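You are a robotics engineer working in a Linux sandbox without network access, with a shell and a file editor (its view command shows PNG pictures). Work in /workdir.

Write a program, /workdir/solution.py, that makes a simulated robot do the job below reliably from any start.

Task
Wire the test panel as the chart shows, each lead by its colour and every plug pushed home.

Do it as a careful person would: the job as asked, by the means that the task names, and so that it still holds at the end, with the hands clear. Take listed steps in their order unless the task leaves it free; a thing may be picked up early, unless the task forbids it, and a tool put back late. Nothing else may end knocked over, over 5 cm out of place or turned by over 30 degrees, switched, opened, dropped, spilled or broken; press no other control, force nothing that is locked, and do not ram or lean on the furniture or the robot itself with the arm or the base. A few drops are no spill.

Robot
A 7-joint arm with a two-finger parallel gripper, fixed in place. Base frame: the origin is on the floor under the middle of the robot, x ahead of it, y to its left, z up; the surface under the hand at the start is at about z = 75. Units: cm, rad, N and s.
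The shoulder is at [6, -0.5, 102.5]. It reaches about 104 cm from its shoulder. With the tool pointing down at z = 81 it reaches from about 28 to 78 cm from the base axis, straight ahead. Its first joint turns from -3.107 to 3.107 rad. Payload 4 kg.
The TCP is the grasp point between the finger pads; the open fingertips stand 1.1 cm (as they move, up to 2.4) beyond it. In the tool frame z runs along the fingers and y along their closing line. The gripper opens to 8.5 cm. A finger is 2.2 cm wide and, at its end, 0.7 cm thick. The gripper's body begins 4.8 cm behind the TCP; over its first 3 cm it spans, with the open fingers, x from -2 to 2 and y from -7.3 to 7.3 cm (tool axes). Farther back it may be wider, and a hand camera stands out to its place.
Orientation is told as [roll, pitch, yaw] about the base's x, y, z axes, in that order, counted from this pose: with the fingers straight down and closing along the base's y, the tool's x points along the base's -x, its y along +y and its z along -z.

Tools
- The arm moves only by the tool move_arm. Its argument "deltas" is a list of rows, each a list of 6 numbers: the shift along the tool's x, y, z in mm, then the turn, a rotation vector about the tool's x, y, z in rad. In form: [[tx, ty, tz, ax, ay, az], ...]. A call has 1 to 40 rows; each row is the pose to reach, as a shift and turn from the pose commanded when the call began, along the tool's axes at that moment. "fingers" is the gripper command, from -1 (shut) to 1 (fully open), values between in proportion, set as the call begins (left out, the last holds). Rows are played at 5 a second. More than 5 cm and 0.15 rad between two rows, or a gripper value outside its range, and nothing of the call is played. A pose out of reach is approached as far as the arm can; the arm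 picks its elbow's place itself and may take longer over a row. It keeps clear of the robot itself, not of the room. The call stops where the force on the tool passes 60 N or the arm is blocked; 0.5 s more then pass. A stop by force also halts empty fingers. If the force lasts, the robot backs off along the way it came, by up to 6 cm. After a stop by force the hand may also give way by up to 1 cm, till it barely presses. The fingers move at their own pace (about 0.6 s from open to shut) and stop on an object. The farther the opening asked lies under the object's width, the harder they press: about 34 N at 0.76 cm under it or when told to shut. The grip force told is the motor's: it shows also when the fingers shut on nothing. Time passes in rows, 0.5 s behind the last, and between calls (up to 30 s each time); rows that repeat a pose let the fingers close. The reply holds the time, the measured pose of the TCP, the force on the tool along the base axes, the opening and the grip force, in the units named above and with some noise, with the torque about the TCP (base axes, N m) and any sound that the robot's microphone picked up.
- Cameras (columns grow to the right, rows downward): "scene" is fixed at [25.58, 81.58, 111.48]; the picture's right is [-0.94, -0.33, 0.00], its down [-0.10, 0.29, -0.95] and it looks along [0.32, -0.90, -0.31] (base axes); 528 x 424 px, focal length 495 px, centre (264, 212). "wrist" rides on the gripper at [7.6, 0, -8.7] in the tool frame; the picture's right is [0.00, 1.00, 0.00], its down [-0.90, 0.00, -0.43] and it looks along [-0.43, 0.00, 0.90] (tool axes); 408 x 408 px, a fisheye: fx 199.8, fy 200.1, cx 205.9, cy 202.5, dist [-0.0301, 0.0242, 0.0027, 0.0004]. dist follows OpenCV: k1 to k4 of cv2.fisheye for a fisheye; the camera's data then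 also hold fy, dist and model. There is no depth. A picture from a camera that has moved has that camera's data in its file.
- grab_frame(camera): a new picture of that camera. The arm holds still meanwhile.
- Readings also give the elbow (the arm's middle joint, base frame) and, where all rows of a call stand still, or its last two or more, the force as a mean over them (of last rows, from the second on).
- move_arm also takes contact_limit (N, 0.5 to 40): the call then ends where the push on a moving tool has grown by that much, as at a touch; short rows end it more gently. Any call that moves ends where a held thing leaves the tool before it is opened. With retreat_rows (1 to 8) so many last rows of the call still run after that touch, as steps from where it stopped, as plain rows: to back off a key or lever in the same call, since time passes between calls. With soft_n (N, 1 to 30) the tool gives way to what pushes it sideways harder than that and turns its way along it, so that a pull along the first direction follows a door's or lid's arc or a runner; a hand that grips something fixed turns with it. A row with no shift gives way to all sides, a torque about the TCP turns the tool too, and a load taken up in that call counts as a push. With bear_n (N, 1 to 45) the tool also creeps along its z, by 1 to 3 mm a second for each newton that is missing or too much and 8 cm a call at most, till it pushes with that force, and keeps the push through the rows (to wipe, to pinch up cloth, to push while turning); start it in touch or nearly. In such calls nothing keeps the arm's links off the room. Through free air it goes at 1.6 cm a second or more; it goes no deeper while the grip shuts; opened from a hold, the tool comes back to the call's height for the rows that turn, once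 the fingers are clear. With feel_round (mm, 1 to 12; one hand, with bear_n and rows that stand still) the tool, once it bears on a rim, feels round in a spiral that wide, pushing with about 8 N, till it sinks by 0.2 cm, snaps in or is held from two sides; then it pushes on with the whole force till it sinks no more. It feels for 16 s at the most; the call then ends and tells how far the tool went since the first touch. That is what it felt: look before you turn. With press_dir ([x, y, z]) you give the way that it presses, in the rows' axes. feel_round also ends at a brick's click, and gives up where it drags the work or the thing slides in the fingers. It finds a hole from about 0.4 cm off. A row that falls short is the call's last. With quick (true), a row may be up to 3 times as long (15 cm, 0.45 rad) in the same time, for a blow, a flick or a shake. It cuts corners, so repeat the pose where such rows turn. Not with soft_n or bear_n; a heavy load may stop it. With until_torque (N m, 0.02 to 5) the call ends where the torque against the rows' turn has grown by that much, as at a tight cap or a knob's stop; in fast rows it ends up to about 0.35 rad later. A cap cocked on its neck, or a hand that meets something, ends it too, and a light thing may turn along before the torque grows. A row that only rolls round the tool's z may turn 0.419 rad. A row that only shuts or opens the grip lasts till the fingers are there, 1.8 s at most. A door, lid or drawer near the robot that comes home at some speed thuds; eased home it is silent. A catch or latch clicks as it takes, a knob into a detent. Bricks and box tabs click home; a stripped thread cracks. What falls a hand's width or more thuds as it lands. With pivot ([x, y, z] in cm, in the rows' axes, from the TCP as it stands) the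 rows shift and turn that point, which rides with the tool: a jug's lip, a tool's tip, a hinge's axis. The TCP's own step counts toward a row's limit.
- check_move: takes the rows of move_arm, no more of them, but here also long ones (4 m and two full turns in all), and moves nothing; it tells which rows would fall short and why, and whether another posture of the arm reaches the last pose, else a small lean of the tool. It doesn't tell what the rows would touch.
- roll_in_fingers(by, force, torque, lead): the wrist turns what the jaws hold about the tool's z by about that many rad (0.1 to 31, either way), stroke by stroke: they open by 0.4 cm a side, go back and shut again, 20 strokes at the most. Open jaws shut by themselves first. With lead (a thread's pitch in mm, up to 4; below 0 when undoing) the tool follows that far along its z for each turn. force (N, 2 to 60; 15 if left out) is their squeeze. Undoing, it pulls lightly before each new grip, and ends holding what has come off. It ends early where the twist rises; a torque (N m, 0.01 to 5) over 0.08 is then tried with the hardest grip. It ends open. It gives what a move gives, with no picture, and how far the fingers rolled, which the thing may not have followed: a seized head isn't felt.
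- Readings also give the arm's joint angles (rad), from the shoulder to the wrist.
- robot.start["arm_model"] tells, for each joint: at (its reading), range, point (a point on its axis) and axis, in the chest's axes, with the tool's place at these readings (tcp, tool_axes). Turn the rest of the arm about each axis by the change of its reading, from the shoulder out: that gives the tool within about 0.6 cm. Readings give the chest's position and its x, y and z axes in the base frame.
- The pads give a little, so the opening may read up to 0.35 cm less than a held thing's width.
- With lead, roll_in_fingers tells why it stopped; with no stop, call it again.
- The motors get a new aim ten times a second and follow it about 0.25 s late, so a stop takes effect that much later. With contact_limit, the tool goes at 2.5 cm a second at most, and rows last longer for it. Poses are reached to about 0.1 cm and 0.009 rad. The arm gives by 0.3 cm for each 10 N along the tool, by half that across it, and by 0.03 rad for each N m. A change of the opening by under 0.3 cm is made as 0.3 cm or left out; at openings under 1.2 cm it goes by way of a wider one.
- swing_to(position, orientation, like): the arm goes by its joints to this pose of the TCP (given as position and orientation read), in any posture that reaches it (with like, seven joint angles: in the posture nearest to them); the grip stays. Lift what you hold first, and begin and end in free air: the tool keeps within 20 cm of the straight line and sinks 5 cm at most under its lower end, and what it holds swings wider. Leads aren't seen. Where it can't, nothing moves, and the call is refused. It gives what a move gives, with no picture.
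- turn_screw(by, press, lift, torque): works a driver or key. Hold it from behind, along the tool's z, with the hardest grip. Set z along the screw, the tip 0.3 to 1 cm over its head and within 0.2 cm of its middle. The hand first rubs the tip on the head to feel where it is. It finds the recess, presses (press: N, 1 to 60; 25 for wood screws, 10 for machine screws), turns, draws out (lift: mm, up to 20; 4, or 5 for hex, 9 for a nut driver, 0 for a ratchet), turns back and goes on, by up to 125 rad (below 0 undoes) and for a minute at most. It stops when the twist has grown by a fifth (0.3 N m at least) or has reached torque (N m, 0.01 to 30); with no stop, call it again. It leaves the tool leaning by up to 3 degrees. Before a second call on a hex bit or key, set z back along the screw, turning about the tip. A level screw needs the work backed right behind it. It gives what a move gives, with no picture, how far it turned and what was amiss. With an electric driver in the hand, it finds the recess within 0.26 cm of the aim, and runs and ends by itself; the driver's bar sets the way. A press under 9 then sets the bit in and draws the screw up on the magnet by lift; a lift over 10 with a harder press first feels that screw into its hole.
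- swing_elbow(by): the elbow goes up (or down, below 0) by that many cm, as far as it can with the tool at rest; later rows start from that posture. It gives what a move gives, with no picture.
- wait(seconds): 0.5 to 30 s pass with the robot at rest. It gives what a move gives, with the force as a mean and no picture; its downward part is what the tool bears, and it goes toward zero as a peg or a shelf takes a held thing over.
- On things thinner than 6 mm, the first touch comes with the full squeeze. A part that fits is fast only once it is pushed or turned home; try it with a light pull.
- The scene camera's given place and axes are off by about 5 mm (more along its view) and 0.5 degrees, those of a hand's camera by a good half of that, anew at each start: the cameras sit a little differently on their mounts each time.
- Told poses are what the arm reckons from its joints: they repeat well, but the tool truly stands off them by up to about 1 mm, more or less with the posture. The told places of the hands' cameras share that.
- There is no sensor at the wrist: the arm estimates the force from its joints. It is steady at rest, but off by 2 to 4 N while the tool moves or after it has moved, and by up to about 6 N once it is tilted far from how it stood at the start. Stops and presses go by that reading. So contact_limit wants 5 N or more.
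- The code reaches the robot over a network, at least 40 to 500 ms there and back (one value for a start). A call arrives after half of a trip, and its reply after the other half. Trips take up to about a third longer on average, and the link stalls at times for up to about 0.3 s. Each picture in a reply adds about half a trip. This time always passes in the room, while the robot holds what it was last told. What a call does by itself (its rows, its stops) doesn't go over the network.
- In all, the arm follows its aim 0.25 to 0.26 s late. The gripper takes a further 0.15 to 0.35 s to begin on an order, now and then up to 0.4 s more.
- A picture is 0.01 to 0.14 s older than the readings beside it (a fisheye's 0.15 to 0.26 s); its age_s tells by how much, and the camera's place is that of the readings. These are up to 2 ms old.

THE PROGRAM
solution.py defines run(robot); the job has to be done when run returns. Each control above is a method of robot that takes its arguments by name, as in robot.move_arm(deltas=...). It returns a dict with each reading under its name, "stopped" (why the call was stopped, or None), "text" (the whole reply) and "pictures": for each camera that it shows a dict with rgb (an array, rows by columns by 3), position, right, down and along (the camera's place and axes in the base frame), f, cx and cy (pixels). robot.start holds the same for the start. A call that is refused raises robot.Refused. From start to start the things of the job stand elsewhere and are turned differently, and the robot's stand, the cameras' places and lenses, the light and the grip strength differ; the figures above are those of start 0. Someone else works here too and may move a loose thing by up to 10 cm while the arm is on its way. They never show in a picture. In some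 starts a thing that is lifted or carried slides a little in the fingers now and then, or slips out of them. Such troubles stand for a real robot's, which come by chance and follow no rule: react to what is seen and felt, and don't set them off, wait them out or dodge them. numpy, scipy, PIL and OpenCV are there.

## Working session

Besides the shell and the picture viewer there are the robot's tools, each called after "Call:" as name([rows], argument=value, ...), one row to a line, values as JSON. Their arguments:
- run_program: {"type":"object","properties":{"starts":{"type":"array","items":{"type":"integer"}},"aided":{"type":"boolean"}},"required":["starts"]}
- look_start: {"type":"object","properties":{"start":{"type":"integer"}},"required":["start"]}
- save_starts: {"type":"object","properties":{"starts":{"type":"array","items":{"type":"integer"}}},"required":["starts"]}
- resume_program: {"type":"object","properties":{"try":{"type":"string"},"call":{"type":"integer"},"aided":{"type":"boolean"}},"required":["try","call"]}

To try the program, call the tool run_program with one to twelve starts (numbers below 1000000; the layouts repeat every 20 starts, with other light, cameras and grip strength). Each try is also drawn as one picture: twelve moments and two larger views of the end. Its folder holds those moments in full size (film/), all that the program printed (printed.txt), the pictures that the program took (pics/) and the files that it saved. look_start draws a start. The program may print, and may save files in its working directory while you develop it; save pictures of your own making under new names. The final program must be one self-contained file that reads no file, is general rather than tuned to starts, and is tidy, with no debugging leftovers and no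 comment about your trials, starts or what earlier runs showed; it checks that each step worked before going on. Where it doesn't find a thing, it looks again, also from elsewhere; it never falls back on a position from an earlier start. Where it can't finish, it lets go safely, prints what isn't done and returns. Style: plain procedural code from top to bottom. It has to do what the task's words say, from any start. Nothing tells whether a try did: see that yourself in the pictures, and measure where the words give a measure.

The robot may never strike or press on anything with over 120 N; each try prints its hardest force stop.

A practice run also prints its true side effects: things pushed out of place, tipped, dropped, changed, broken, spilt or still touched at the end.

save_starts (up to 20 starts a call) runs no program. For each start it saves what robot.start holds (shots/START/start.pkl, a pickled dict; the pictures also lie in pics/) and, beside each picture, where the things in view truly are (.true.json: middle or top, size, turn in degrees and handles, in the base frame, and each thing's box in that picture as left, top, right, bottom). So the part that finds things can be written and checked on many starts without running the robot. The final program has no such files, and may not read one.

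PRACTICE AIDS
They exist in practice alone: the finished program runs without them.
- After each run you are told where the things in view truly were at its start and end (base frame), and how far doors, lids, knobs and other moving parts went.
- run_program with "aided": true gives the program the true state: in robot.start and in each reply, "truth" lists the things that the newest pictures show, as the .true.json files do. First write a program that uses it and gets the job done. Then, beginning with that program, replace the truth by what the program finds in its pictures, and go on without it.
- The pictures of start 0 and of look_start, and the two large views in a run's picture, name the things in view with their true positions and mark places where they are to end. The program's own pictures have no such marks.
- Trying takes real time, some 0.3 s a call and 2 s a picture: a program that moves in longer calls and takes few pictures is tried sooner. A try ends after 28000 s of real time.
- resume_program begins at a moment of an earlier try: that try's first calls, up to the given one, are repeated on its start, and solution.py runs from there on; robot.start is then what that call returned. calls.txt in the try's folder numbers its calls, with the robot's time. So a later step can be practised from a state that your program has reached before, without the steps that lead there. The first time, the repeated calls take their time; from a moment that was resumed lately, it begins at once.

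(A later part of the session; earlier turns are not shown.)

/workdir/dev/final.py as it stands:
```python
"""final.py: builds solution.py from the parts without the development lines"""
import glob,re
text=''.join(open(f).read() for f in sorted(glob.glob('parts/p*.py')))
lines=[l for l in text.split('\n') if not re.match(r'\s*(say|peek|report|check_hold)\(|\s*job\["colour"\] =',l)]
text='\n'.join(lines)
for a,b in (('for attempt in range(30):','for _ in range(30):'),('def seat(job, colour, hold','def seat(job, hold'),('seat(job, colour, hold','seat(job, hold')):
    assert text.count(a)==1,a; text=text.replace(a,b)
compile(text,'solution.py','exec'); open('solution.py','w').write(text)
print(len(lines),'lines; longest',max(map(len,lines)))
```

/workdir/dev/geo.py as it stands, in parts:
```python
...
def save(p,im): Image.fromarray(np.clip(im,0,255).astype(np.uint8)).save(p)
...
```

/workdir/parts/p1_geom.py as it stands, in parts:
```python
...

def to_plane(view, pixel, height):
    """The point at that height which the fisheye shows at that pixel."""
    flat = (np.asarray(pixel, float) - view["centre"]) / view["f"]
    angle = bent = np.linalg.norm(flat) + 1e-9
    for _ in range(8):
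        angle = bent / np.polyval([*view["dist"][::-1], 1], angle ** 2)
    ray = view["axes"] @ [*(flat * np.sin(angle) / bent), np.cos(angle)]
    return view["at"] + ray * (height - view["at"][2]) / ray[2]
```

```bash
cd /workdir && python3 dev/final.py && cp solution.py dev/final_v50.py && rm -rf parts_v50 && cp -r parts parts_v50 && python3 -m pyflakes solution.py 2>/dev/null; grep -nE 'say\(|peek\(|report\(|check_hold|FAR|BACK\b|REST\b|traceback|open\(' solution.py; python3 - <<'E'
import ast,builtins
t=open('/workdir/solution.py').read(); m=ast.parse(t)
glob=set(dir(builtins))
for n in m.body:
    if isinstance(n,ast.FunctionDef): glob.add(n.name)
    else:
        for x in ast.walk(n):
            if isinstance(x,ast.Name) and isinstance(x.ctx,ast.Store): glob.add(x.id)
            if isinstance(x,ast.alias): glob.add(x.asname or x.name)
used=set()
for f in m.body:
    if isinstance(f,ast.FunctionDef):
        st={x.id for x in ast.walk(f) if isinstance(x,ast.Name) and isinstance(x.ctx,ast.Store)}|{x.arg for x in ast.walk(f) if isinstance(x,ast.arg)}|{x.name for x in ast.walk(f) if isinstance(x,ast.FunctionDef) and x is not f}
        ld={x.id for x in ast.walk(f) if isinstance(x,ast.Name) and isinstance(x.ctx,ast.Load)}
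        used|=ld
        if ld-st-glob: print('undefined',f.name,ld-st-glob)
        if st-ld-{'_'}: print('unused',f.name,st-ld-{'_'})
print('unused globals',glob-set(dir(builtins))-used)
E
diff dev/final_v49.py solution.py | head -150
```

```text
1282 lines; longest 138
unused globals {'DRIVE_PLUG', 'to_plane', 'run'}
24a25
> RETRIES = 4  # attempts at a lead's second plug before its first is plugged in anew
59a61
> TAUT = 28.8  # from a socket to the far plug's origin when the lead is drawn straight
599,600c601,603
< def plan_rest(job, colour, hold, anchor):
<     """The tool's pose that lays the held plug flat on a free spot, and the way that the plug then points.
---
> def crowding(job, colour, point):
>     """The mean height of other leads round a point of the table."""
>     return clutter_map(job, job["overview"], colour, point)[1][42:79, 42:79].mean()
602,608c605,613
<     `anchor` is the socket that holds the lead's other plug, if any.
<     """
<     if anchor:
<         spots = [(SOCKETS[anchor][0] + u, SOCKETS[anchor][1] + v, heading)
<                  for u, v, heading in ((-20, 1, 3.0), (-19, 2.5, 2.85), (-21.5, 2, 2.95), (-18.5, 1, 3.0))]
<     else:
<         spots = [(u, v * side, side * np.pi / 2) for u in (-16, -20, -24, -28) for v in (6, 14, 22) for side in (1, -1)]
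---
> 
> def above_table(job, tool, lift=0.0):
>     """The pose raised by `lift`, or as much more as keeps the opening hand off the table."""
>     lowest = place_points(tool, gripper_points(3.0))[:, 2].min()
>     return tool[0] + max(lift, job["table"] + 0.3 - lowest) * UP, tool[1]
> 
> 
> def plan_rest(job, colour, hold):
>     """The tool's pose that lays the held plug of a free lead flat on a clear spot, and the way that the plug then points."""
610,613c615,618
<     for u, v, heading in spots:
<         point = on_panel(job["panel"], [u, v, 0.8 - PANEL_HEIGHT])
<         level = job["panel"]["axes"] @ turn(heading * UP)
<         crowd = clutter_map(job, job["overview"], colour, point - 1.5 * level[:, 0])[1][42:79, 42:79].mean()
---
>     for u, v, side in product((-16, -20, -24, -28), (6, 14, 22), (1, -1)):
>         point = on_panel(job["panel"], [u, v * side, 0.8 - PANEL_HEIGHT])
>         level = job["panel"]["axes"] @ turn(side * np.pi / 2 * UP)
>         crowd = crowding(job, colour, point - 1.5 * level[:, 0])
616,619c621,622
<             points = place_points((at, axes), gripper_points(3.0))
<             lift = max(0.9 * pitch, job["table"] + 0.3 - points[:, 2].min())
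<             tool = (at + lift * UP, axes)
<             fits = room_round(job, points + lift * UP)[1] > 0.6 and stretch(job, tool) > 38
---
>             tool = above_table(job, (at, axes), 0.9 * pitch)
>             fits = room_round(job, place_points(tool, gripper_points(3.0)))[1] > 0.6 and stretch(job, tool) > 38
621c624
<                 cost = 30 * crowd + lift + abs(roll) + pitch + 0.3 * np.linalg.norm(turn_between(job["tool"][1], axes))
---
>                 cost = 30 * crowd + tool[0][2] - at[2] + abs(roll) + pitch + 0.3 * np.linalg.norm(turn_between(job["tool"][1], axes))
852c855
<             if not anchor or np.linalg.norm(pose[0] - on_panel(job["panel"], SOCKETS[anchor])) < 27:
---
>             if not anchor or np.linalg.norm(pose[0] - on_panel(job["panel"], SOCKETS[anchor])) < 30:
861,862c864,865
< def locate(job, colour, pose, first_view):
<     """Looks closely from two sides at a spotted plug. Returns its pose and the pictures, or None."""
---
> def locate(job, colour, pose, first_view, likeness):
>     """Looks closely from two sides at a spotted plug. Returns its pose and the pictures, or None if it isn't that like one."""
881c884
<     if max(fit[2] for fit in fits) < 0.72 or not np.isfinite(cost):
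---
>     if max(fit[2] for fit in fits) < likeness or not np.isfinite(cost):
957,961c960,979
< def lay_down(job, colour, hold, anchor):
<     """Lays the held plug on a free spot, with its lead drawn out straight behind it."""
<     point, axes = job["tool"]
<     tool, forward = plan_rest(job, colour, hold, anchor) if job["reply"]["width"] > 0.15 else (None, None)
<     lift = [(point + 4 * UP, axes)]
---
> def draw_out(job, colour, hold, anchor, twist):
>     """Straightens and twists the lead whose other plug is in `anchor`. Returns the tool's pose that lays the held one down."""
>     def spot(swing, ahead, height):
>         return np.array([*SOCKETS[anchor][:2], height]) + turn(np.radians(swing) * UP) @ [ahead, 0, 0]
> 
>     upright = min((hold[1] @ turn([k * np.pi / 2, 0, 0]) for k in range(4)), key=lambda axes: axes[2, 2])
>     swing = min((178, 166, 190, 154), key=lambda swing: crowding(job, colour, on_panel(job["panel"], spot(swing, 24, 0))) // 0.02)
>     high, side = SOCKETS[anchor][2] + 3.8, np.sign(job["winding"])
>     near, twisted, straight, rest = (
>         eased(job, plug_pose(job, (hold[0], upright @ turn([share * twist, 0, 0])), spot(swing, ahead, height), swing, 0))
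>         for ahead, height, share in ((19, high, 0), (25, high, 1), (TAUT, high, 1), (25.7, 0.8 - PANEL_HEIGHT, 0.5)))
>     travel(job, [near, twisted], side, rest=2, step=2)
>     travel(job, [straight], side, rest=3, step=0.2, contact_limit=6)
>     job["tugged"].add(anchor)
>     return above_table(job, rest)
> 
> 
> def lay_down(job, colour, hold, anchor, twist=0.0):
>     """Lays the held plug on a clear spot, with its lead drawn out straight behind it."""
>     (point, axes), tool = job["tool"], None
963,969c981,989
<     if not tool:
<         travel(job, lift)
<     elif anchor:
<         travel(job, lift + [(point + 4 * UP + ahead / 2, axes), (tool[0] + 5 * UP, tool[1])], step=3)
<     else:
<         travel(job, lift + [(point + 6 * UP + 1.5 * ahead, axes)], step=3)
<         travel(job, hop_to(job, (tool[0] - 22 * forward + 25 * UP, tool[1]), 28), rest=6, step=3)
---
>     travel(job, [(point + 4 * UP, axes)])
>     if job["reply"]["width"] > 0.15 and anchor:
>         travel(job, [(point + 4 * UP + ahead / 2, axes)], step=3)
>         tool = draw_out(job, colour, hold, anchor, twist)
>     elif job["reply"]["width"] > 0.15:
>         tool, forward = plan_rest(job, colour, hold)
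>         if tool:
>             travel(job, [(point + 6 * UP + 1.5 * ahead, axes)], step=3)
>             travel(job, hop_to(job, (tool[0] - 22 * forward + 25 * UP, tool[1]), 28), rest=6, step=3)
971c991
<         travel(job, [(tool[0] + 2.5 * UP, tool[1])], step=2)
---
>         travel(job, [(tool[0] + 2.5 * UP, tool[1])], np.sign(job["winding"]), step=2)
980c1000
<     A free lead whose plugs both lie badly is laid down anew instead, by each end in turn.
---
>     A plug that lies badly is laid down anew instead; a free lead by each end in turn.
991c1011
<         found = locate(job, colour, pose, view)
---
>         found = locate(job, colour, pose, view, 0.67 if anchor else 0.72)
998a1019,1020
>             if not anchor or attempt + 1 < RETRIES:
>                 awkward.append((pose, clutter))
1000,1002c1022
<                 job["misses"] += 2
<                 return None
<             awkward.append((pose, clutter))
---
>                 break
1006,1007c1026,1030
<             lay_down(job, colour, hold, None)
<             job["misses"] = -1
---
>             bias = 0.3 * (-1) ** attempt  # a plug on its side is twisted each way in turn
>             roll = bias + wrap(2 * (np.arctan2(pose[1][2, 1], pose[1][2, 2]) - bias)) / 2
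>             lay_down(job, colour, hold, anchor, np.clip(roll, -0.9, 0.9))
>             if not anchor:
>                 job["misses"] = -1
1175a1199,1207
> def press_again(job, colour, socket):
>     """Presses on a plug that may have come loose. Tells whether it got hold of it."""
>     hold = regrip(job, colour, socket)
>     if hold:
>         press(job, hold, 24)
>         let_go(job)
>     return bool(hold)
> 
> 
```

```bash
cd /workdir && python3 - <<'E'
import re
p='parts/p1_geom.py'; t=open(p).read()
i=t.index('\n\ndef to_plane'); t=t[:i]
open(p,'w').write(t)
E
tail -5 parts/p1_geom.py; python3 dev/final.py && grep -n to_plane solution.py; grep -n -B4 -A4 'def ramp' solution.py; sed -n '/def ramp/,+8p' solution.py; cp solution.py dev/final_v50.py && rm -rf parts_v50 && cp -r parts parts_v50; python3 -c "import solution"
```

```text
    return (np.asarray(point, float) - panel["at"]) @ panel["axes"]


def ramp(x, low, high):
    return np.clip((x - low) / (high - low), 0, 1)
1272 lines; longest 138
131-def in_panel(panel, point):
132-    return (np.asarray(point, float) - panel["at"]) @ panel["axes"]
133-
134-
135:def ramp(x, low, high):
136-    return np.clip((x - low) / (high - low), 0, 1)
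137-
138-
139-# ---------------------------------------------------------------- finding the panel
def ramp(x, low, high):
    return np.clip((x - low) / (high - low), 0, 1)


# ---------------------------------------------------------------- finding the panel

def rough_panel(view):
    """The panel's rough pose, within reach and facing the robot, from the colours of its boxes; also how well they fit."""
    grid = plane_grid(np.array([0, 0, NOMINAL_TABLE + PANEL_HEIGHT - 0.3]), np.eye(3), (-120, 120), (-120, 120), 1)
```

Call:
run_program(starts=[310,311,312,313,314,315,316,317,318,319])

```text
start 310: the program ran to its end; ended at 665 s after 262 calls; force stops 0; side effects: none; picture: runs/072_start310/film.png
truly, at the start (base frame, cm): blue lead middle [46.4, -3.4, 75.4]; blue plug middle [48.6, 11.2, 75.6], turned -8.0 degrees; blue plug middle [44.4, -18.2, 75.6], turned -8.0 degrees; yellow lead middle [47.7, 33.0, 75.4]; yellow plug middle [48.0, 47.9, 75.6], turned -2.0 degrees; yellow plug middle [47.3, 18.2, 75.6], turned -1.0 degrees; white lead middle [54.6, -4.2, 75.3]; white plug middle [56.2, 10.3, 75.4], turned -6.0 degrees; white plug middle [53.1, -18.8, 75.4], turned -6.0 degrees; red lead middle [43.4, 30.1, 75.3]; red plug middle [42.6, 44.8, 75.5], turned 3.0 degrees; red plug middle [44.0, 15.4, 75.5], turned 3.0 degrees
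truly, at the end (base frame, cm): blue lead middle [68.3, 25.1, 84.8]; blue plug middle [64.6, 21.3, 80.6], turned 91.0 degrees; blue plug middle [64.6, 29.7, 79.8], turned 90.0 degrees; yellow lead middle [68.0, 6.3, 83.9]; yellow plug middle [64.6, 12.3, 80.6], turned -90.0 degrees; yellow plug middle [64.6, 3.9, 79.8], turned -90.0 degrees; white lead middle [74.0, 24.0, 84.9]; white plug middle [74.1, 30.7, 80.2], turned -90.0 degrees; white plug middle [68.6, 21.3, 80.8], turned -90.0 degrees; red lead middle [74.4, 9.7, 85.1]; red plug middle [74.1, 3.4, 80.8], turned -180.0 degrees; red plug middle [68.6, 12.3, 80.8], turned -89.0 degrees; wiring chart middle [90.0, 14.4, 88.3], turned -90.0 degrees
All four leads are plugged in.

start 311: the program ran to its end; ended at 650 s after 257 calls; force stops 0; side effects: none; picture: runs/072_start311/film.png
truly, at the start (base frame, cm): blue lead middle [15.0, -43.1, 75.5]; blue plug middle [29.5, -40.0, 75.6], turned -79.0 degrees; blue plug middle [0.7, -47.0, 75.6], turned -75.0 degrees; yellow lead middle [36.8, -37.7, 75.4]; yellow plug middle [51.4, -40.3, 75.6], turned -100.0 degrees; yellow plug middle [22.2, -35.1, 75.6], turned -100.0 degrees; white lead middle [13.6, -46.3, 75.3]; white plug middle [26.9, -52.5, 75.4], turned -112.0 degrees; white plug middle [0.3, -40.1, 75.4], turned -111.0 degrees; red lead middle [34.9, -44.6, 75.4]; red plug middle [49.1, -48.6, 75.5], turned -105.0 degrees; red plug middle [21.2, -39.3, 75.6], turned -117.0 degrees
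truly, at the end (base frame, cm): blue lead middle [30.6, -62.4, 84.6]; blue plug middle [34.7, -59.6, 79.8], turned -180.0 degrees; blue plug middle [26.2, -59.6, 80.7], turned 179.0 degrees; yellow lead middle [11.4, -63.0, 83.9]; yellow plug middle [17.3, -59.6, 80.6], turned -180.0 degrees; yellow plug middle [8.8, -59.6, 79.9], turned 179.0 degrees; white lead middle [29.4, -67.2, 83.5]; white plug middle [35.7, -69.1, 80.3], turned -180.0 degrees; white plug middle [26.3, -63.6, 80.9], turned 180.0 degrees; red lead middle [14.4, -66.9, 83.6]; red plug middle [17.3, -63.6, 80.8], turned 0.0 degrees; red plug middle [8.4, -69.2, 80.8], turned 0.0 degrees; wiring chart middle [28.5, -83.5, 88.3], turned 178.0 degrees
All four leads are plugged in.

start 312: the program ran to its end; ended at 742 s after 311 calls; force stops 0; side effects: none; picture: runs/072_start312/film.png
truly, at the start (base frame, cm): blue lead middle [46.5, -6.2, 75.4]; blue plug middle [49.2, 8.4, 75.6], turned -10.0 degrees; blue plug middle [44.0, -20.8, 75.6], turned -10.0 degrees; yellow lead middle [45.3, 33.0, 75.4]; yellow plug middle [42.0, 47.5, 75.6], turned 13.0 degrees; yellow plug middle [48.6, 18.6, 75.6], turned 13.0 degrees; white lead middle [52.6, -5.3, 75.3]; white plug middle [52.7, 9.3, 75.4], turned 0.0 degrees; white plug middle [52.6, -20.0, 75.4], turned 0.0 degrees; red lead middle [53.2, 33.1, 75.3]; red plug middle [53.4, 47.8, 75.5], turned -1.0 degrees; red plug middle [52.8, 18.4, 75.5], turned -1.0 degrees
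truly, at the end (base frame, cm): blue lead middle [68.5, 25.3, 84.4]; blue plug middle [64.6, 21.3, 80.6], turned 90.0 degrees; blue plug middle [64.6, 29.7, 79.9], turned 91.0 degrees; yellow lead middle [66.2, 9.5, 87.3]; yellow plug middle [64.6, 12.3, 80.6], turned 90.0 degrees; yellow plug middle [64.6, 3.9, 79.9], turned -90.0 degrees; white lead middle [73.9, 24.3, 84.8]; white plug middle [74.0, 30.7, 80.3], turned -90.0 degrees; white plug middle [68.6, 21.3, 80.9], turned -90.0 degrees; red lead middle [71.9, 9.3, 83.6]; red plug middle [68.6, 12.3, 80.8], turned 90.0 degrees; red plug middle [74.1, 3.4, 80.8], turned 90.0 degrees; wiring chart middle [89.9, 14.8, 88.3], turned -92.0 degrees
All four leads are plugged in.

start 313: the program ran to its end; ended at 668 s after 256 calls; force stops 0; side effects: none; picture: runs/072_start313/film.png
truly, at the start (base frame, cm): blue lead middle [45.2, -4.1, 75.4]; blue plug middle [44.9, 10.7, 75.6], turned 2.0 degrees; blue plug middle [45.8, -19.0, 75.6], turned 2.0 degrees; yellow lead middle [37.3, 24.9, 75.4]; yellow plug middle [40.4, 39.4, 75.6], turned -12.0 degrees; yellow plug middle [34.1, 10.4, 75.6], turned -12.0 degrees; white lead middle [56.1, -3.0, 75.3]; white plug middle [57.2, 11.6, 75.4], turned -4.0 degrees; white plug middle [55.2, -17.6, 75.4], turned -4.0 degrees; red lead middle [56.8, 36.0, 75.3]; red plug middle [59.0, 50.5, 75.5], turned -9.0 degrees; red plug middle [54.4, 21.5, 75.5], turned -9.0 degrees
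truly, at the end (base frame, cm): blue lead middle [68.5, 25.3, 84.5]; blue plug middle [64.6, 29.7, 79.8], turned -90.0 degrees; blue plug middle [64.6, 21.3, 80.6], turned -91.0 degrees; yellow lead middle [68.0, 6.5, 83.5]; yellow plug middle [64.6, 12.3, 80.6], turned -91.0 degrees; yellow plug middle [64.6, 3.8, 79.8], turned -91.0 degrees; white lead middle [74.0, 24.1, 84.6]; white plug middle [74.1, 30.7, 80.3], turned -91.0 degrees; white plug middle [68.6, 21.3, 80.8], turned -91.0 degrees; red lead middle [71.8, 9.4, 83.6]; red plug middle [68.6, 12.3, 80.8], turned 90.0 degrees; red plug middle [74.1, 3.4, 80.8], turned 91.0 degrees; wiring chart middle [89.0, 9.2, 88.3], turned -93.0 degrees
All four leads are plugged in.

start 314: the program ran to its end; ended at 1251 s after 520 calls; force stops 0; side effects: none; picture: runs/072_start314/film.png
truly, at the start (base frame, cm): blue lead middle [45.9, 8.3, 75.4]; blue plug middle [44.4, 23.1, 75.6], turned 6.0 degrees; blue plug middle [47.5, -6.4, 75.6], turned 6.0 degrees; yellow lead middle [55.5, 43.0, 75.4]; yellow plug middle [59.9, 57.2, 75.6], turned -17.0 degrees; yellow plug middle [50.9, 28.8, 75.6], turned -17.0 degrees; white lead middle [57.6, 6.9, 75.3]; white plug middle [55.7, 21.4, 75.4], turned 8.0 degrees; white plug middle [59.7, -7.6, 75.4], turned 8.0 degrees; red lead middle [50.3, 46.4, 75.3]; red plug middle [55.3, 60.2, 75.5], turned -20.0 degrees; red plug middle [45.1, 32.7, 75.5], turned -20.0 degrees
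truly, at the end (base frame, cm): blue lead middle [65.7, 38.5, 85.2]; blue plug middle [64.6, 31.3, 80.7], turned 90.0 degrees; blue plug middle [64.6, 39.7, 79.9], turned -90.0 degrees; yellow lead middle [65.3, 19.9, 87.3]; yellow plug middle [64.6, 22.3, 80.7], turned 90.0 degrees; yellow plug middle [64.6, 13.9, 79.8], turned -91.0 degrees; white lead middle [73.0, 36.3, 87.4]; white plug middle [68.6, 31.3, 80.9], turned 89.0 degrees; white plug middle [74.1, 40.7, 80.3], turned -89.0 degrees; red lead middle [71.8, 19.3, 83.5]; red plug middle [68.6, 22.3, 80.8], turned 90.0 degrees; red plug middle [74.0, 13.4, 80.8], turned 90.0 degrees; wiring chart middle [90.0, 24.5, 88.3], turned -91.0 degrees
All four leads are plugged in.

start 315: the program ran to its end; ended at 1101 s after 463 calls; force stops 0; side effects: none; picture: runs/072_start315/film.png
truly, at the start (base frame, cm): blue lead middle [57.5, -19.8, 75.4]; blue plug middle [57.2, -5.0, 75.6], turned 1.0 degrees; blue plug middle [58.1, -34.6, 75.6], turned 2.0 degrees; yellow lead middle [54.5, 26.7, 75.4]; yellow plug middle [54.6, 41.5, 75.6], turned -1.0 degrees; yellow plug middle [54.2, 11.8, 75.6], turned -1.0 degrees; white lead middle [60.1, -8.4, 75.3]; white plug middle [61.3, 6.2, 75.4], turned -5.0 degrees; white plug middle [59.6, -23.1, 75.4], turned 0.0 degrees; red lead middle [51.6, 19.0, 75.3]; red plug middle [51.5, 33.6, 75.5], turned 0.0 degrees; red plug middle [51.6, 4.3, 75.5], turned 0.0 degrees
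truly, at the end (base frame, cm): blue lead middle [70.1, 16.6, 88.0]; blue plug middle [69.6, 11.3, 80.6], turned 90.0 degrees; blue plug middle [69.6, 19.7, 79.9], turned -90.0 degrees; yellow lead middle [67.1, -4.1, 83.1]; yellow plug middle [69.6, 2.3, 80.6], turned 90.0 degrees; yellow plug middle [69.6, -6.1, 79.8], turned -90.0 degrees; white lead middle [78.9, 16.7, 85.9]; white plug middle [73.6, 11.3, 80.8], turned 90.0 degrees; white plug middle [79.1, 20.7, 80.2], turned -91.0 degrees; red lead middle [74.2, -0.1, 83.0]; red plug middle [73.6, 2.2, 80.8], turned 90.0 degrees; red plug middle [79.0, -6.6, 80.9], turned -180.0 degrees; wiring chart middle [94.9, 10.6, 88.3], turned -91.0 degrees
All four leads are plugged in.

start 316: the program ran to its end; ended at 900 s after 377 calls; force stops 0; side effects: none; picture: runs/072_start316/film.png
truly, at the start (base frame, cm): blue lead middle [56.4, -7.5, 75.4]; blue plug middle [51.0, 6.3, 75.6], turned 22.0 degrees; blue plug middle [62.0, -21.3, 75.6], turned 22.0 degrees; yellow lead middle [48.7, 46.6, 75.4]; yellow plug middle [44.0, 60.7, 75.6], turned 24.0 degrees; yellow plug middle [52.6, 32.3, 75.6], turned 17.0 degrees; white lead middle [52.3, -1.7, 75.3]; white plug middle [57.4, 12.0, 75.4], turned -20.0 degrees; white plug middle [47.4, -15.5, 75.4], turned -20.0 degrees; red lead middle [45.6, 38.7, 75.3]; red plug middle [45.0, 53.3, 75.5], turned 4.0 degrees; red plug middle [45.5, 24.0, 75.5], turned 0.0 degrees
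truly, at the end (base frame, cm): blue lead middle [67.6, 30.7, 84.4]; blue plug middle [64.6, 26.3, 80.6], turned 90.0 degrees; blue plug middle [64.6, 34.7, 79.8], turned 89.0 degrees; yellow lead middle [63.7, 13.5, 88.2]; yellow plug middle [64.6, 17.3, 80.6], turned 90.0 degrees; yellow plug middle [64.6, 8.9, 79.9], turned -90.0 degrees; white lead middle [74.2, 29.0, 84.6]; white plug middle [74.2, 35.7, 80.3], turned -90.0 degrees; white plug middle [68.6, 26.2, 80.9], turned -90.0 degrees; red lead middle [71.3, 15.2, 82.3]; red plug middle [74.1, 8.4, 80.8], turned -89.0 degrees; red plug middle [68.6, 17.3, 80.8], turned -69.0 degrees; wiring chart middle [89.4, 23.9, 88.3], turned -91.0 degrees
All four leads are plugged in.

start 317: the program ran to its end; ended at 712 s after 265 calls; force stops 0; side effects: none; picture: runs/072_start317/film.png
truly, at the start (base frame, cm): blue lead middle [44.1, -3.9, 75.4]; blue plug middle [46.1, 10.8, 75.6], turned -7.0 degrees; blue plug middle [42.2, -18.6, 75.6], turned -7.0 degrees; yellow lead middle [45.5, 33.9, 75.3]; yellow plug middle [48.7, 48.5, 75.6], turned -12.0 degrees; yellow plug middle [42.8, 19.4, 75.6], turned -9.0 degrees; white lead middle [55.2, -3.5, 75.3]; white plug middle [54.2, 11.2, 75.4], turned 4.0 degrees; white plug middle [56.2, -18.1, 75.4], turned 4.0 degrees; red lead middle [49.5, 34.4, 75.5]; red plug middle [43.8, 47.9, 75.6], turned 22.0 degrees; red plug middle [54.9, 20.7, 75.5], turned 21.0 degrees
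truly, at the end (base frame, cm): blue lead middle [67.5, 25.8, 84.7]; blue plug middle [64.6, 29.7, 79.8], turned -89.0 degrees; blue plug middle [64.6, 21.2, 80.6], turned -90.0 degrees; yellow lead middle [68.1, 6.4, 83.8]; yellow plug middle [64.6, 12.3, 80.6], turned -90.0 degrees; yellow plug middle [64.6, 3.8, 79.9], turned -90.0 degrees; white lead middle [74.1, 24.1, 84.6]; white plug middle [74.2, 30.7, 80.3], turned -90.0 degrees; white plug middle [68.6, 21.3, 80.8], turned -91.0 degrees; red lead middle [71.9, 9.4, 83.7]; red plug middle [74.1, 3.3, 80.8], turned -90.0 degrees; red plug middle [68.6, 12.2, 80.8], turned -90.0 degrees; wiring chart middle [89.2, 20.1, 88.3], turned -93.0 degrees
All four leads are plugged in.

start 318: the program ran to its end; ended at 683 s after 286 calls; force stops 0; side effects: none; picture: runs/072_start318/film.png
truly, at the start (base frame, cm): blue lead middle [12.3, -39.1, 75.4]; blue plug middle [26.4, -34.4, 75.6], turned -68.0 degrees; blue plug middle [-2.2, -41.9, 75.6], turned -85.0 degrees; yellow lead middle [29.2, -38.6, 75.4]; yellow plug middle [44.0, -40.1, 75.6], turned -93.0 degrees; yellow plug middle [14.4, -36.8, 75.8], turned -96.0 degrees; white lead middle [5.4, -45.6, 75.3]; white plug middle [20.0, -44.8, 75.4], turned -86.0 degrees; white plug middle [-9.3, -46.7, 75.4], turned -86.0 degrees; red lead middle [38.4, -51.6, 75.3]; red plug middle [53.0, -53.3, 75.5], turned -97.0 degrees; red plug middle [23.8, -49.8, 75.5], turned -97.0 degrees
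truly, at the end (base frame, cm): blue lead middle [30.7, -62.5, 84.7]; blue plug middle [34.7, -59.6, 79.8], turned -180.0 degrees; blue plug middle [26.3, -59.6, 80.7], turned 180.0 degrees; yellow lead middle [11.3, -62.9, 83.9]; yellow plug middle [17.3, -59.6, 80.7], turned 180.0 degrees; yellow plug middle [8.9, -59.6, 79.8], turned 179.0 degrees; white lead middle [29.0, -69.1, 85.1]; white plug middle [26.3, -63.6, 80.9], turned -1.0 degrees; white plug middle [35.6, -69.1, 80.2], turned 0.0 degrees; red lead middle [14.7, -69.2, 85.2]; red plug middle [8.4, -69.1, 80.8], turned 90.0 degrees; red plug middle [17.3, -63.6, 80.8], turned 180.0 degrees; wiring chart middle [21.6, -83.8, 88.3], turned 178.0 degrees
All four leads are plugged in.

start 319: the program ran to its end; ended at 3636 s after 1566 calls; force stops 0; side effects: none; picture: runs/072_start319/film.png
truly, at the start (base frame, cm): blue lead middle [7.2, -42.8, 75.4]; blue plug middle [21.9, -41.2, 75.6], turned -83.0 degrees; blue plug middle [-7.6, -44.6, 75.6], turned -83.0 degrees; yellow lead middle [41.6, -44.8, 75.4]; yellow plug middle [56.4, -43.7, 75.6], turned -86.0 degrees; yellow plug middle [26.7, -45.7, 75.6], turned -86.0 degrees; white lead middle [-0.8, -52.2, 75.3]; white plug middle [13.7, -49.9, 75.4], turned -81.0 degrees; white plug middle [-15.2, -54.6, 75.4], turned -81.0 degrees; red lead middle [40.8, -51.2, 75.3]; red plug middle [55.4, -52.5, 75.5], turned -95.0 degrees; red plug middle [26.2, -49.7, 75.5], turned -95.0 degrees
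truly, at the end (base frame, cm): blue lead middle [29.2, -60.8, 83.8]; blue plug middle [26.3, -59.6, 80.7], turned 0.0 degrees; blue plug middle [34.6, -59.6, 79.8], turned 0.0 degrees; yellow lead middle [3.1, -45.4, 76.3]; yellow plug middle [-1.8, -48.2, 75.9], turned 154.0 degrees; yellow plug middle [10.7, -42.7, 75.6], turned -105.0 degrees; white lead middle [29.0, -69.1, 84.7]; white plug middle [35.7, -69.2, 80.3], turned -180.0 degrees; white plug middle [26.3, -63.6, 80.8], turned 180.0 degrees; red lead middle [14.4, -67.0, 83.6]; red plug middle [17.3, -63.7, 80.9], turned -1.0 degrees; red plug middle [8.3, -69.1, 80.8], turned 1.0 degrees; wiring chart middle [20.8, -84.6, 88.3], turned 177.0 degrees
Not done, no plug in: M2, ELBOW
```

View /workdir/runs/072_start319/film.png

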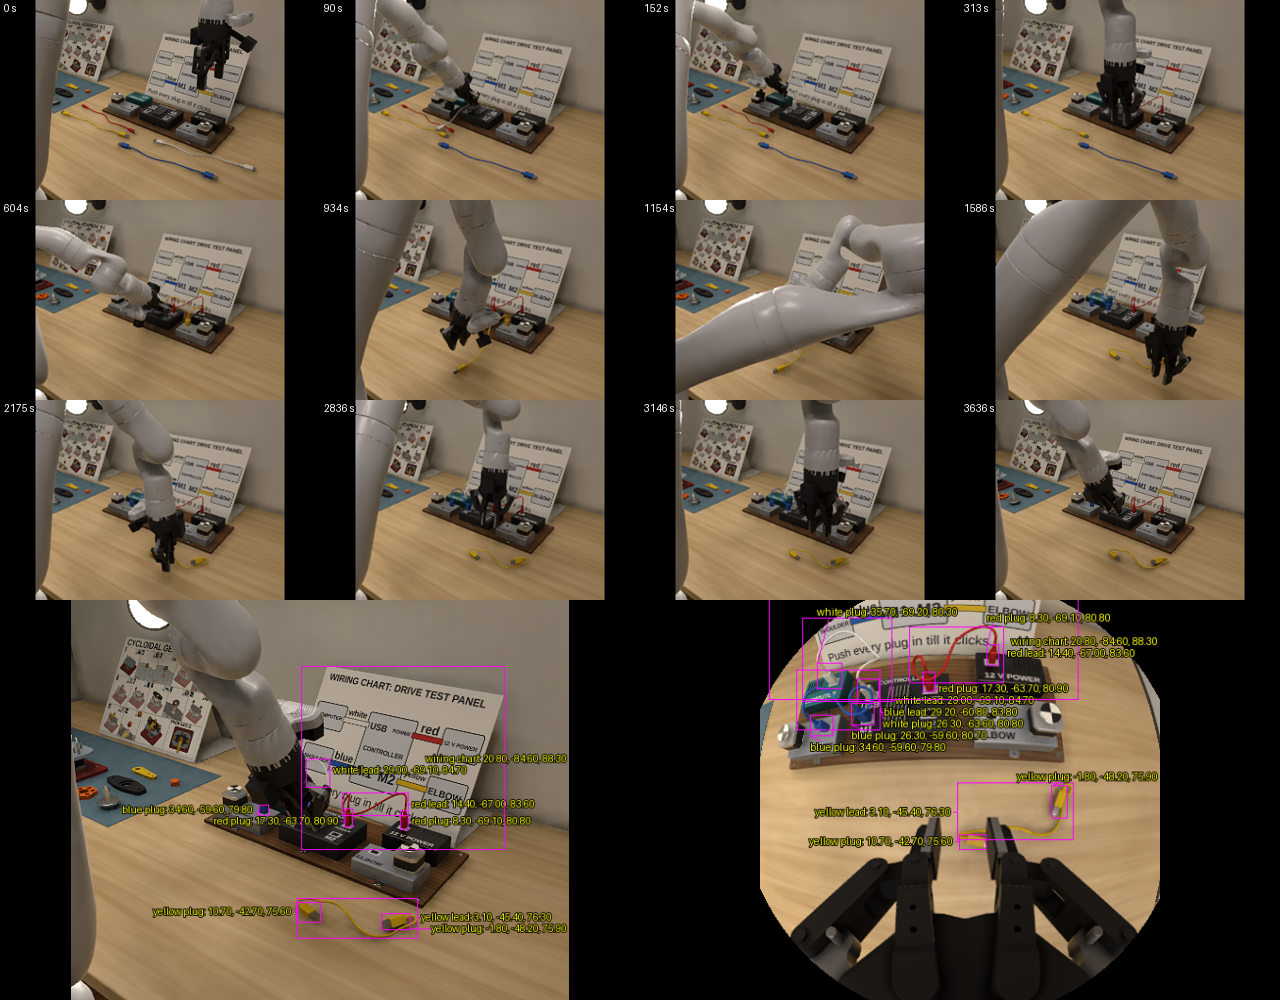

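```bash
cd /workdir; ls runs/072_start319/pics | wc -l; ls runs/072_start319/pics | head -5; ls runs/072_start319/pics | tail -3; head -5 runs/072_start319/calls.txt; sed -n 200,215p runs/072_start319/calls.txt | cut -c1-200; cat runs/072_start319/pics/$(ls runs/072_start319/pics | grep json | sed -n 40p) | head -c 900
```

```text
1032
000_scene.json
000_scene.png
000_wrist.json
000_wrist.png
005_wrist.json
997_wrist.png
999_wrist.json
999_wrist.png
1 4.1 s swing_to
2 8.7 s move_arm
3 10.4 s move_arm
4 10.5 s grab_frame
5 14.8 s move_arm
200 456.3 s check_move
201 460.3 s move_arm
202 460.3 s grab_frame
203 461.8 s move_arm
204 463.5 s move_arm
205 464.9 s move_arm
206 466.2 s move_arm
207 468.2 s move_arm
208 469.5 s move_arm
209 475.5 s move_arm
210 480.2 s move_arm
211 485.8 s move_arm
212 487.5 s move_arm
213 488.6 s move_arm
214 491.2 s move_arm
215 492.7 s move_arm
{"position": [15.35, -55.59, 95.44], "right": [-0.9651, -0.2616, 0.0041], "down": [-0.2215, 0.8254, 0.5194], "along": [-0.1392, 0.5004, -0.8546], "f": 199.8, "cx": 205.9, "cy": 202.5, "fy": 200.1, "dist": [-0.0301, 0.0242, 0.0027, 0.0004], "model": "fisheye", "age_s": 0.226}
```

```bash
cd /workdir && python3 - <<'E'
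import glob,re,json,numpy as np
from PIL import Image, ImageDraw
run='runs/072_start319'
calls={int(l.split()[0]):l.split() for l in open(run+'/calls.txt') if l[0].isdigit()}
fs=sorted(glob.glob(run+'/pics/*_wrist.png'),key=lambda f:int(re.findall(r'(\d+)_wrist',f)[0]))
n=[int(re.findall(r'(\d+)_wrist',f)[0]) for f in fs]
print(len(fs),n[:40],n[-5:])
print([ (k,c[1]) for k,c in calls.items() if c[3]=='grab_frame'][:60])
E
ls runs/072_start319/film
```

```text
515 [0, 5, 8, 10, 13, 15, 18, 21, 23, 26, 28, 32, 62, 64, 67, 72, 102, 104, 107, 110, 135, 138, 140, 145, 167, 170, 172, 174, 178, 202, 205, 208, 211, 233, 235, 237, 241, 265, 267, 270] [1635, 1637, 1639, 1641, 1643]
[(4, '10.5'), (6, '14.9'), (8, '18.5'), (10, '22.1'), (12, '24.1'), (14, '27.6'), (16, '33.6'), (18, '37.4'), (20, '42.1'), (22, '44.8'), (25, '51.4'), (48, '109.0'), (50, '112.2'), (52, '116.2'), (56, '126.1'), (80, '177.0'), (82, '180.9'), (84, '186.3'), (87, '191.9'), (108, '246.2'), (110, '249.4'), (112, '253.5'), (116, '263.1'), (136, '309.0'), (138, '312.7'), (140, '317.8'), (142, '321.8'), (145, '329.2'), (167, '384.1'), (169, '388.9'), (172, '396.1'), (175, '402.9'), (195, '446.6'), (197, '450.4'), (199, '455.1'), (202, '460.3'), (224, '517.1'), (226, '522.7'), (229, '527.8'), (298, '668.8'), (300, '674.0'), (303, '682.4'), (306, '688.1'), (324, '722.1'), (326, '727.3'), (329, '735.7'), (332, '741.3'), (350, '775.1'), (352, '780.7'), (355, '789.1'), (368, '821.6'), (370, '827.2'), (373, '835.6'), (376, '841.5'), (394, '876.0'), (396, '881.2'), (399, '889.7'), (402, '894.8'), (420, '929.4'), (422, '934.5')]
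00_0s.png
01_90s.png
02_152s.png
03_313s.png
04_604s.png
05_934s.png
06_1154s.png
07_1586s.png
08_2175s.png
09_2836s.png
10_3146s.png
11_3636s.png
```

```bash
cd /workdir && cat > dev/ws.py <<'E'
import glob,re,sys
from PIL import Image, ImageDraw
run=sys.argv[1]; t0,t1=float(sys.argv[2]),float(sys.argv[3]); stride=int(sys.argv[4]) if len(sys.argv)>4 else 1
calls=[l.split() for l in open(run+'/calls.txt') if l[0].isdigit()]
g=[(int(c[0]),float(c[1])) for c in calls if c[3]=='grab_frame']
fs=sorted(glob.glob(run+'/pics/*_wrist.png'),key=lambda f:int(re.findall(r'(\d+)_wrist',f)[0]))[1:]
sel=[(f,k,t) for f,(k,t) in zip(fs,g) if t0<=t<=t1][::stride][:30]
W=Image.new('RGB',(6*300,((len(sel)+5)//6)*220))
for i,(f,k,t) in enumerate(sel):
    im=Image.open(f).crop((34,10,374,260)).resize((300,220)); ImageDraw.Draw(im).text((4,4),f'{k} {t:.0f}s',fill=(255,255,0))
    W.paste(im,(i%6*300,i//6*220))
W.save('dev/sheet.png'); print(len(sel))
E
python3 dev/ws.py runs/072_start319 510 1110
```

```text
30
```

View /workdir/dev/sheet.png

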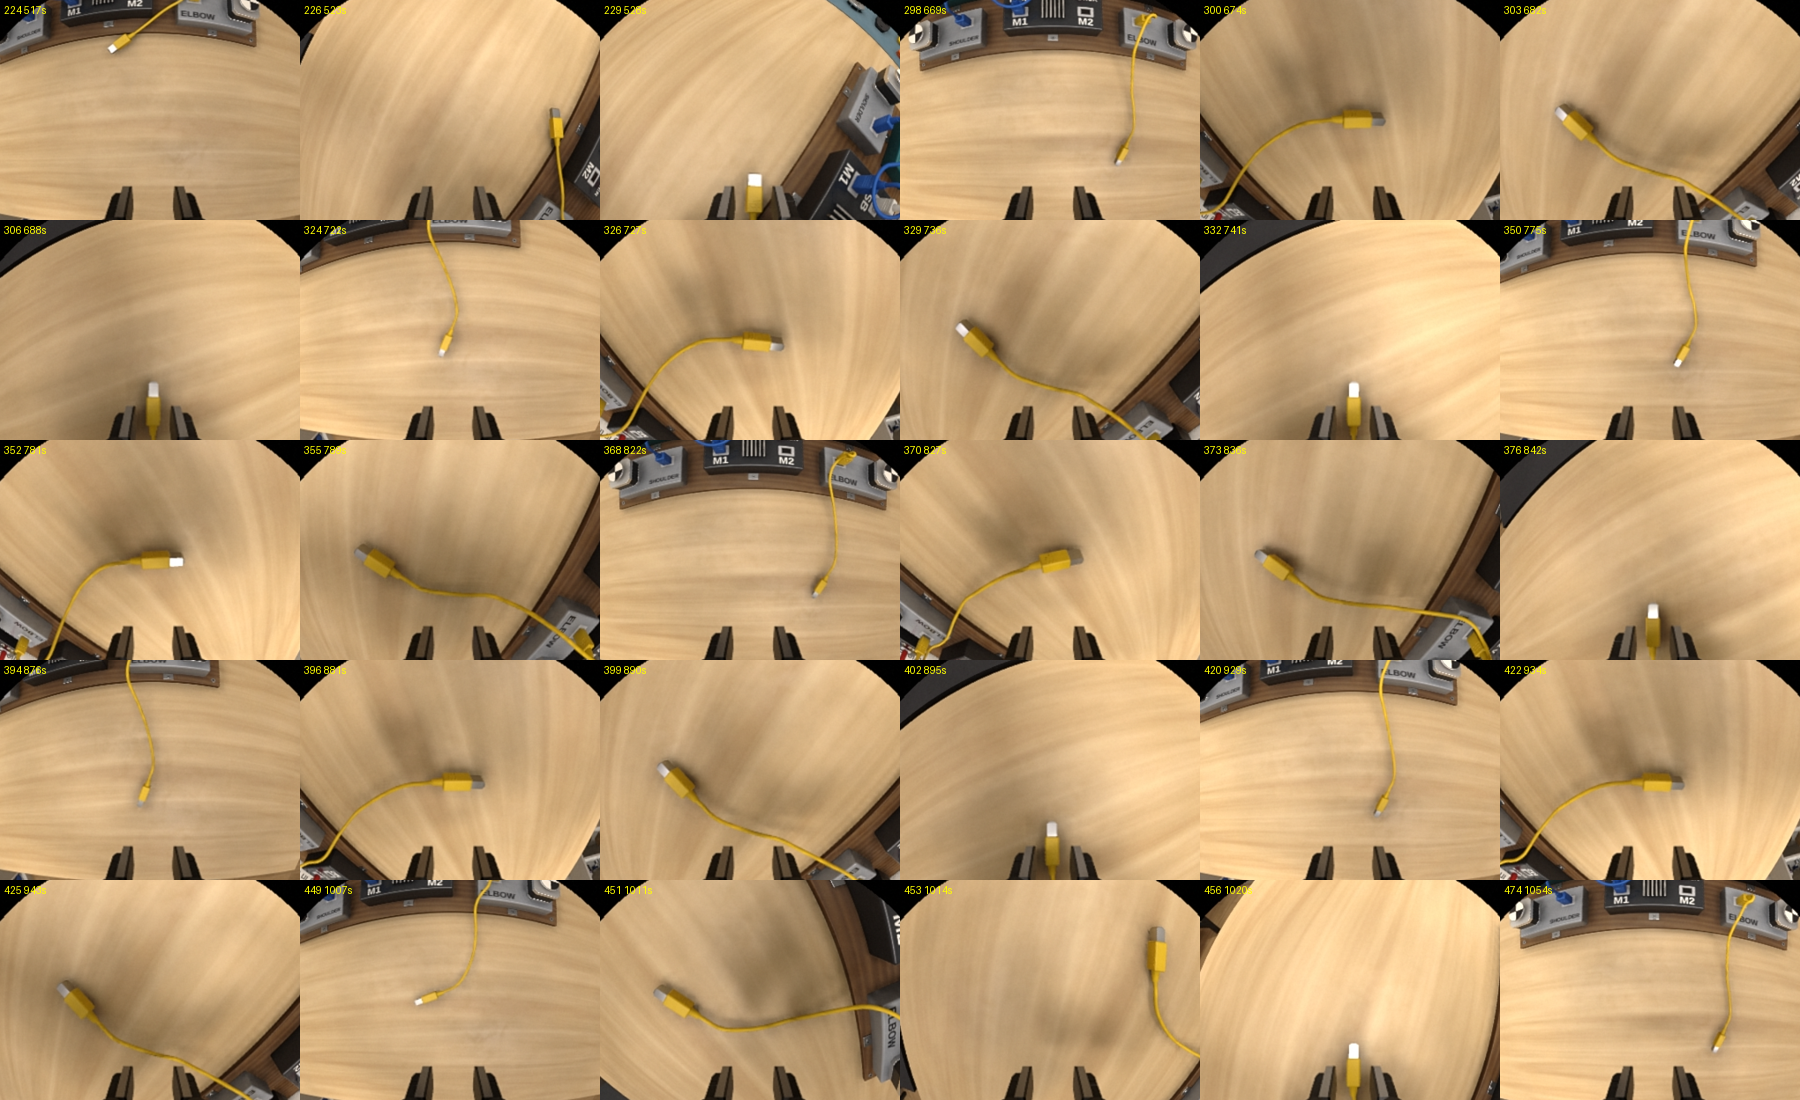

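```bash
cd /workdir && python3 dev/ws.py runs/072_start319 1110 1800 1 && cp dev/sheet.png dev/sheet_a.png && python3 dev/ws.py runs/072_start319 1560 2500 3 && cp dev/sheet.png dev/sheet_b.png
```

```text
30
30
```

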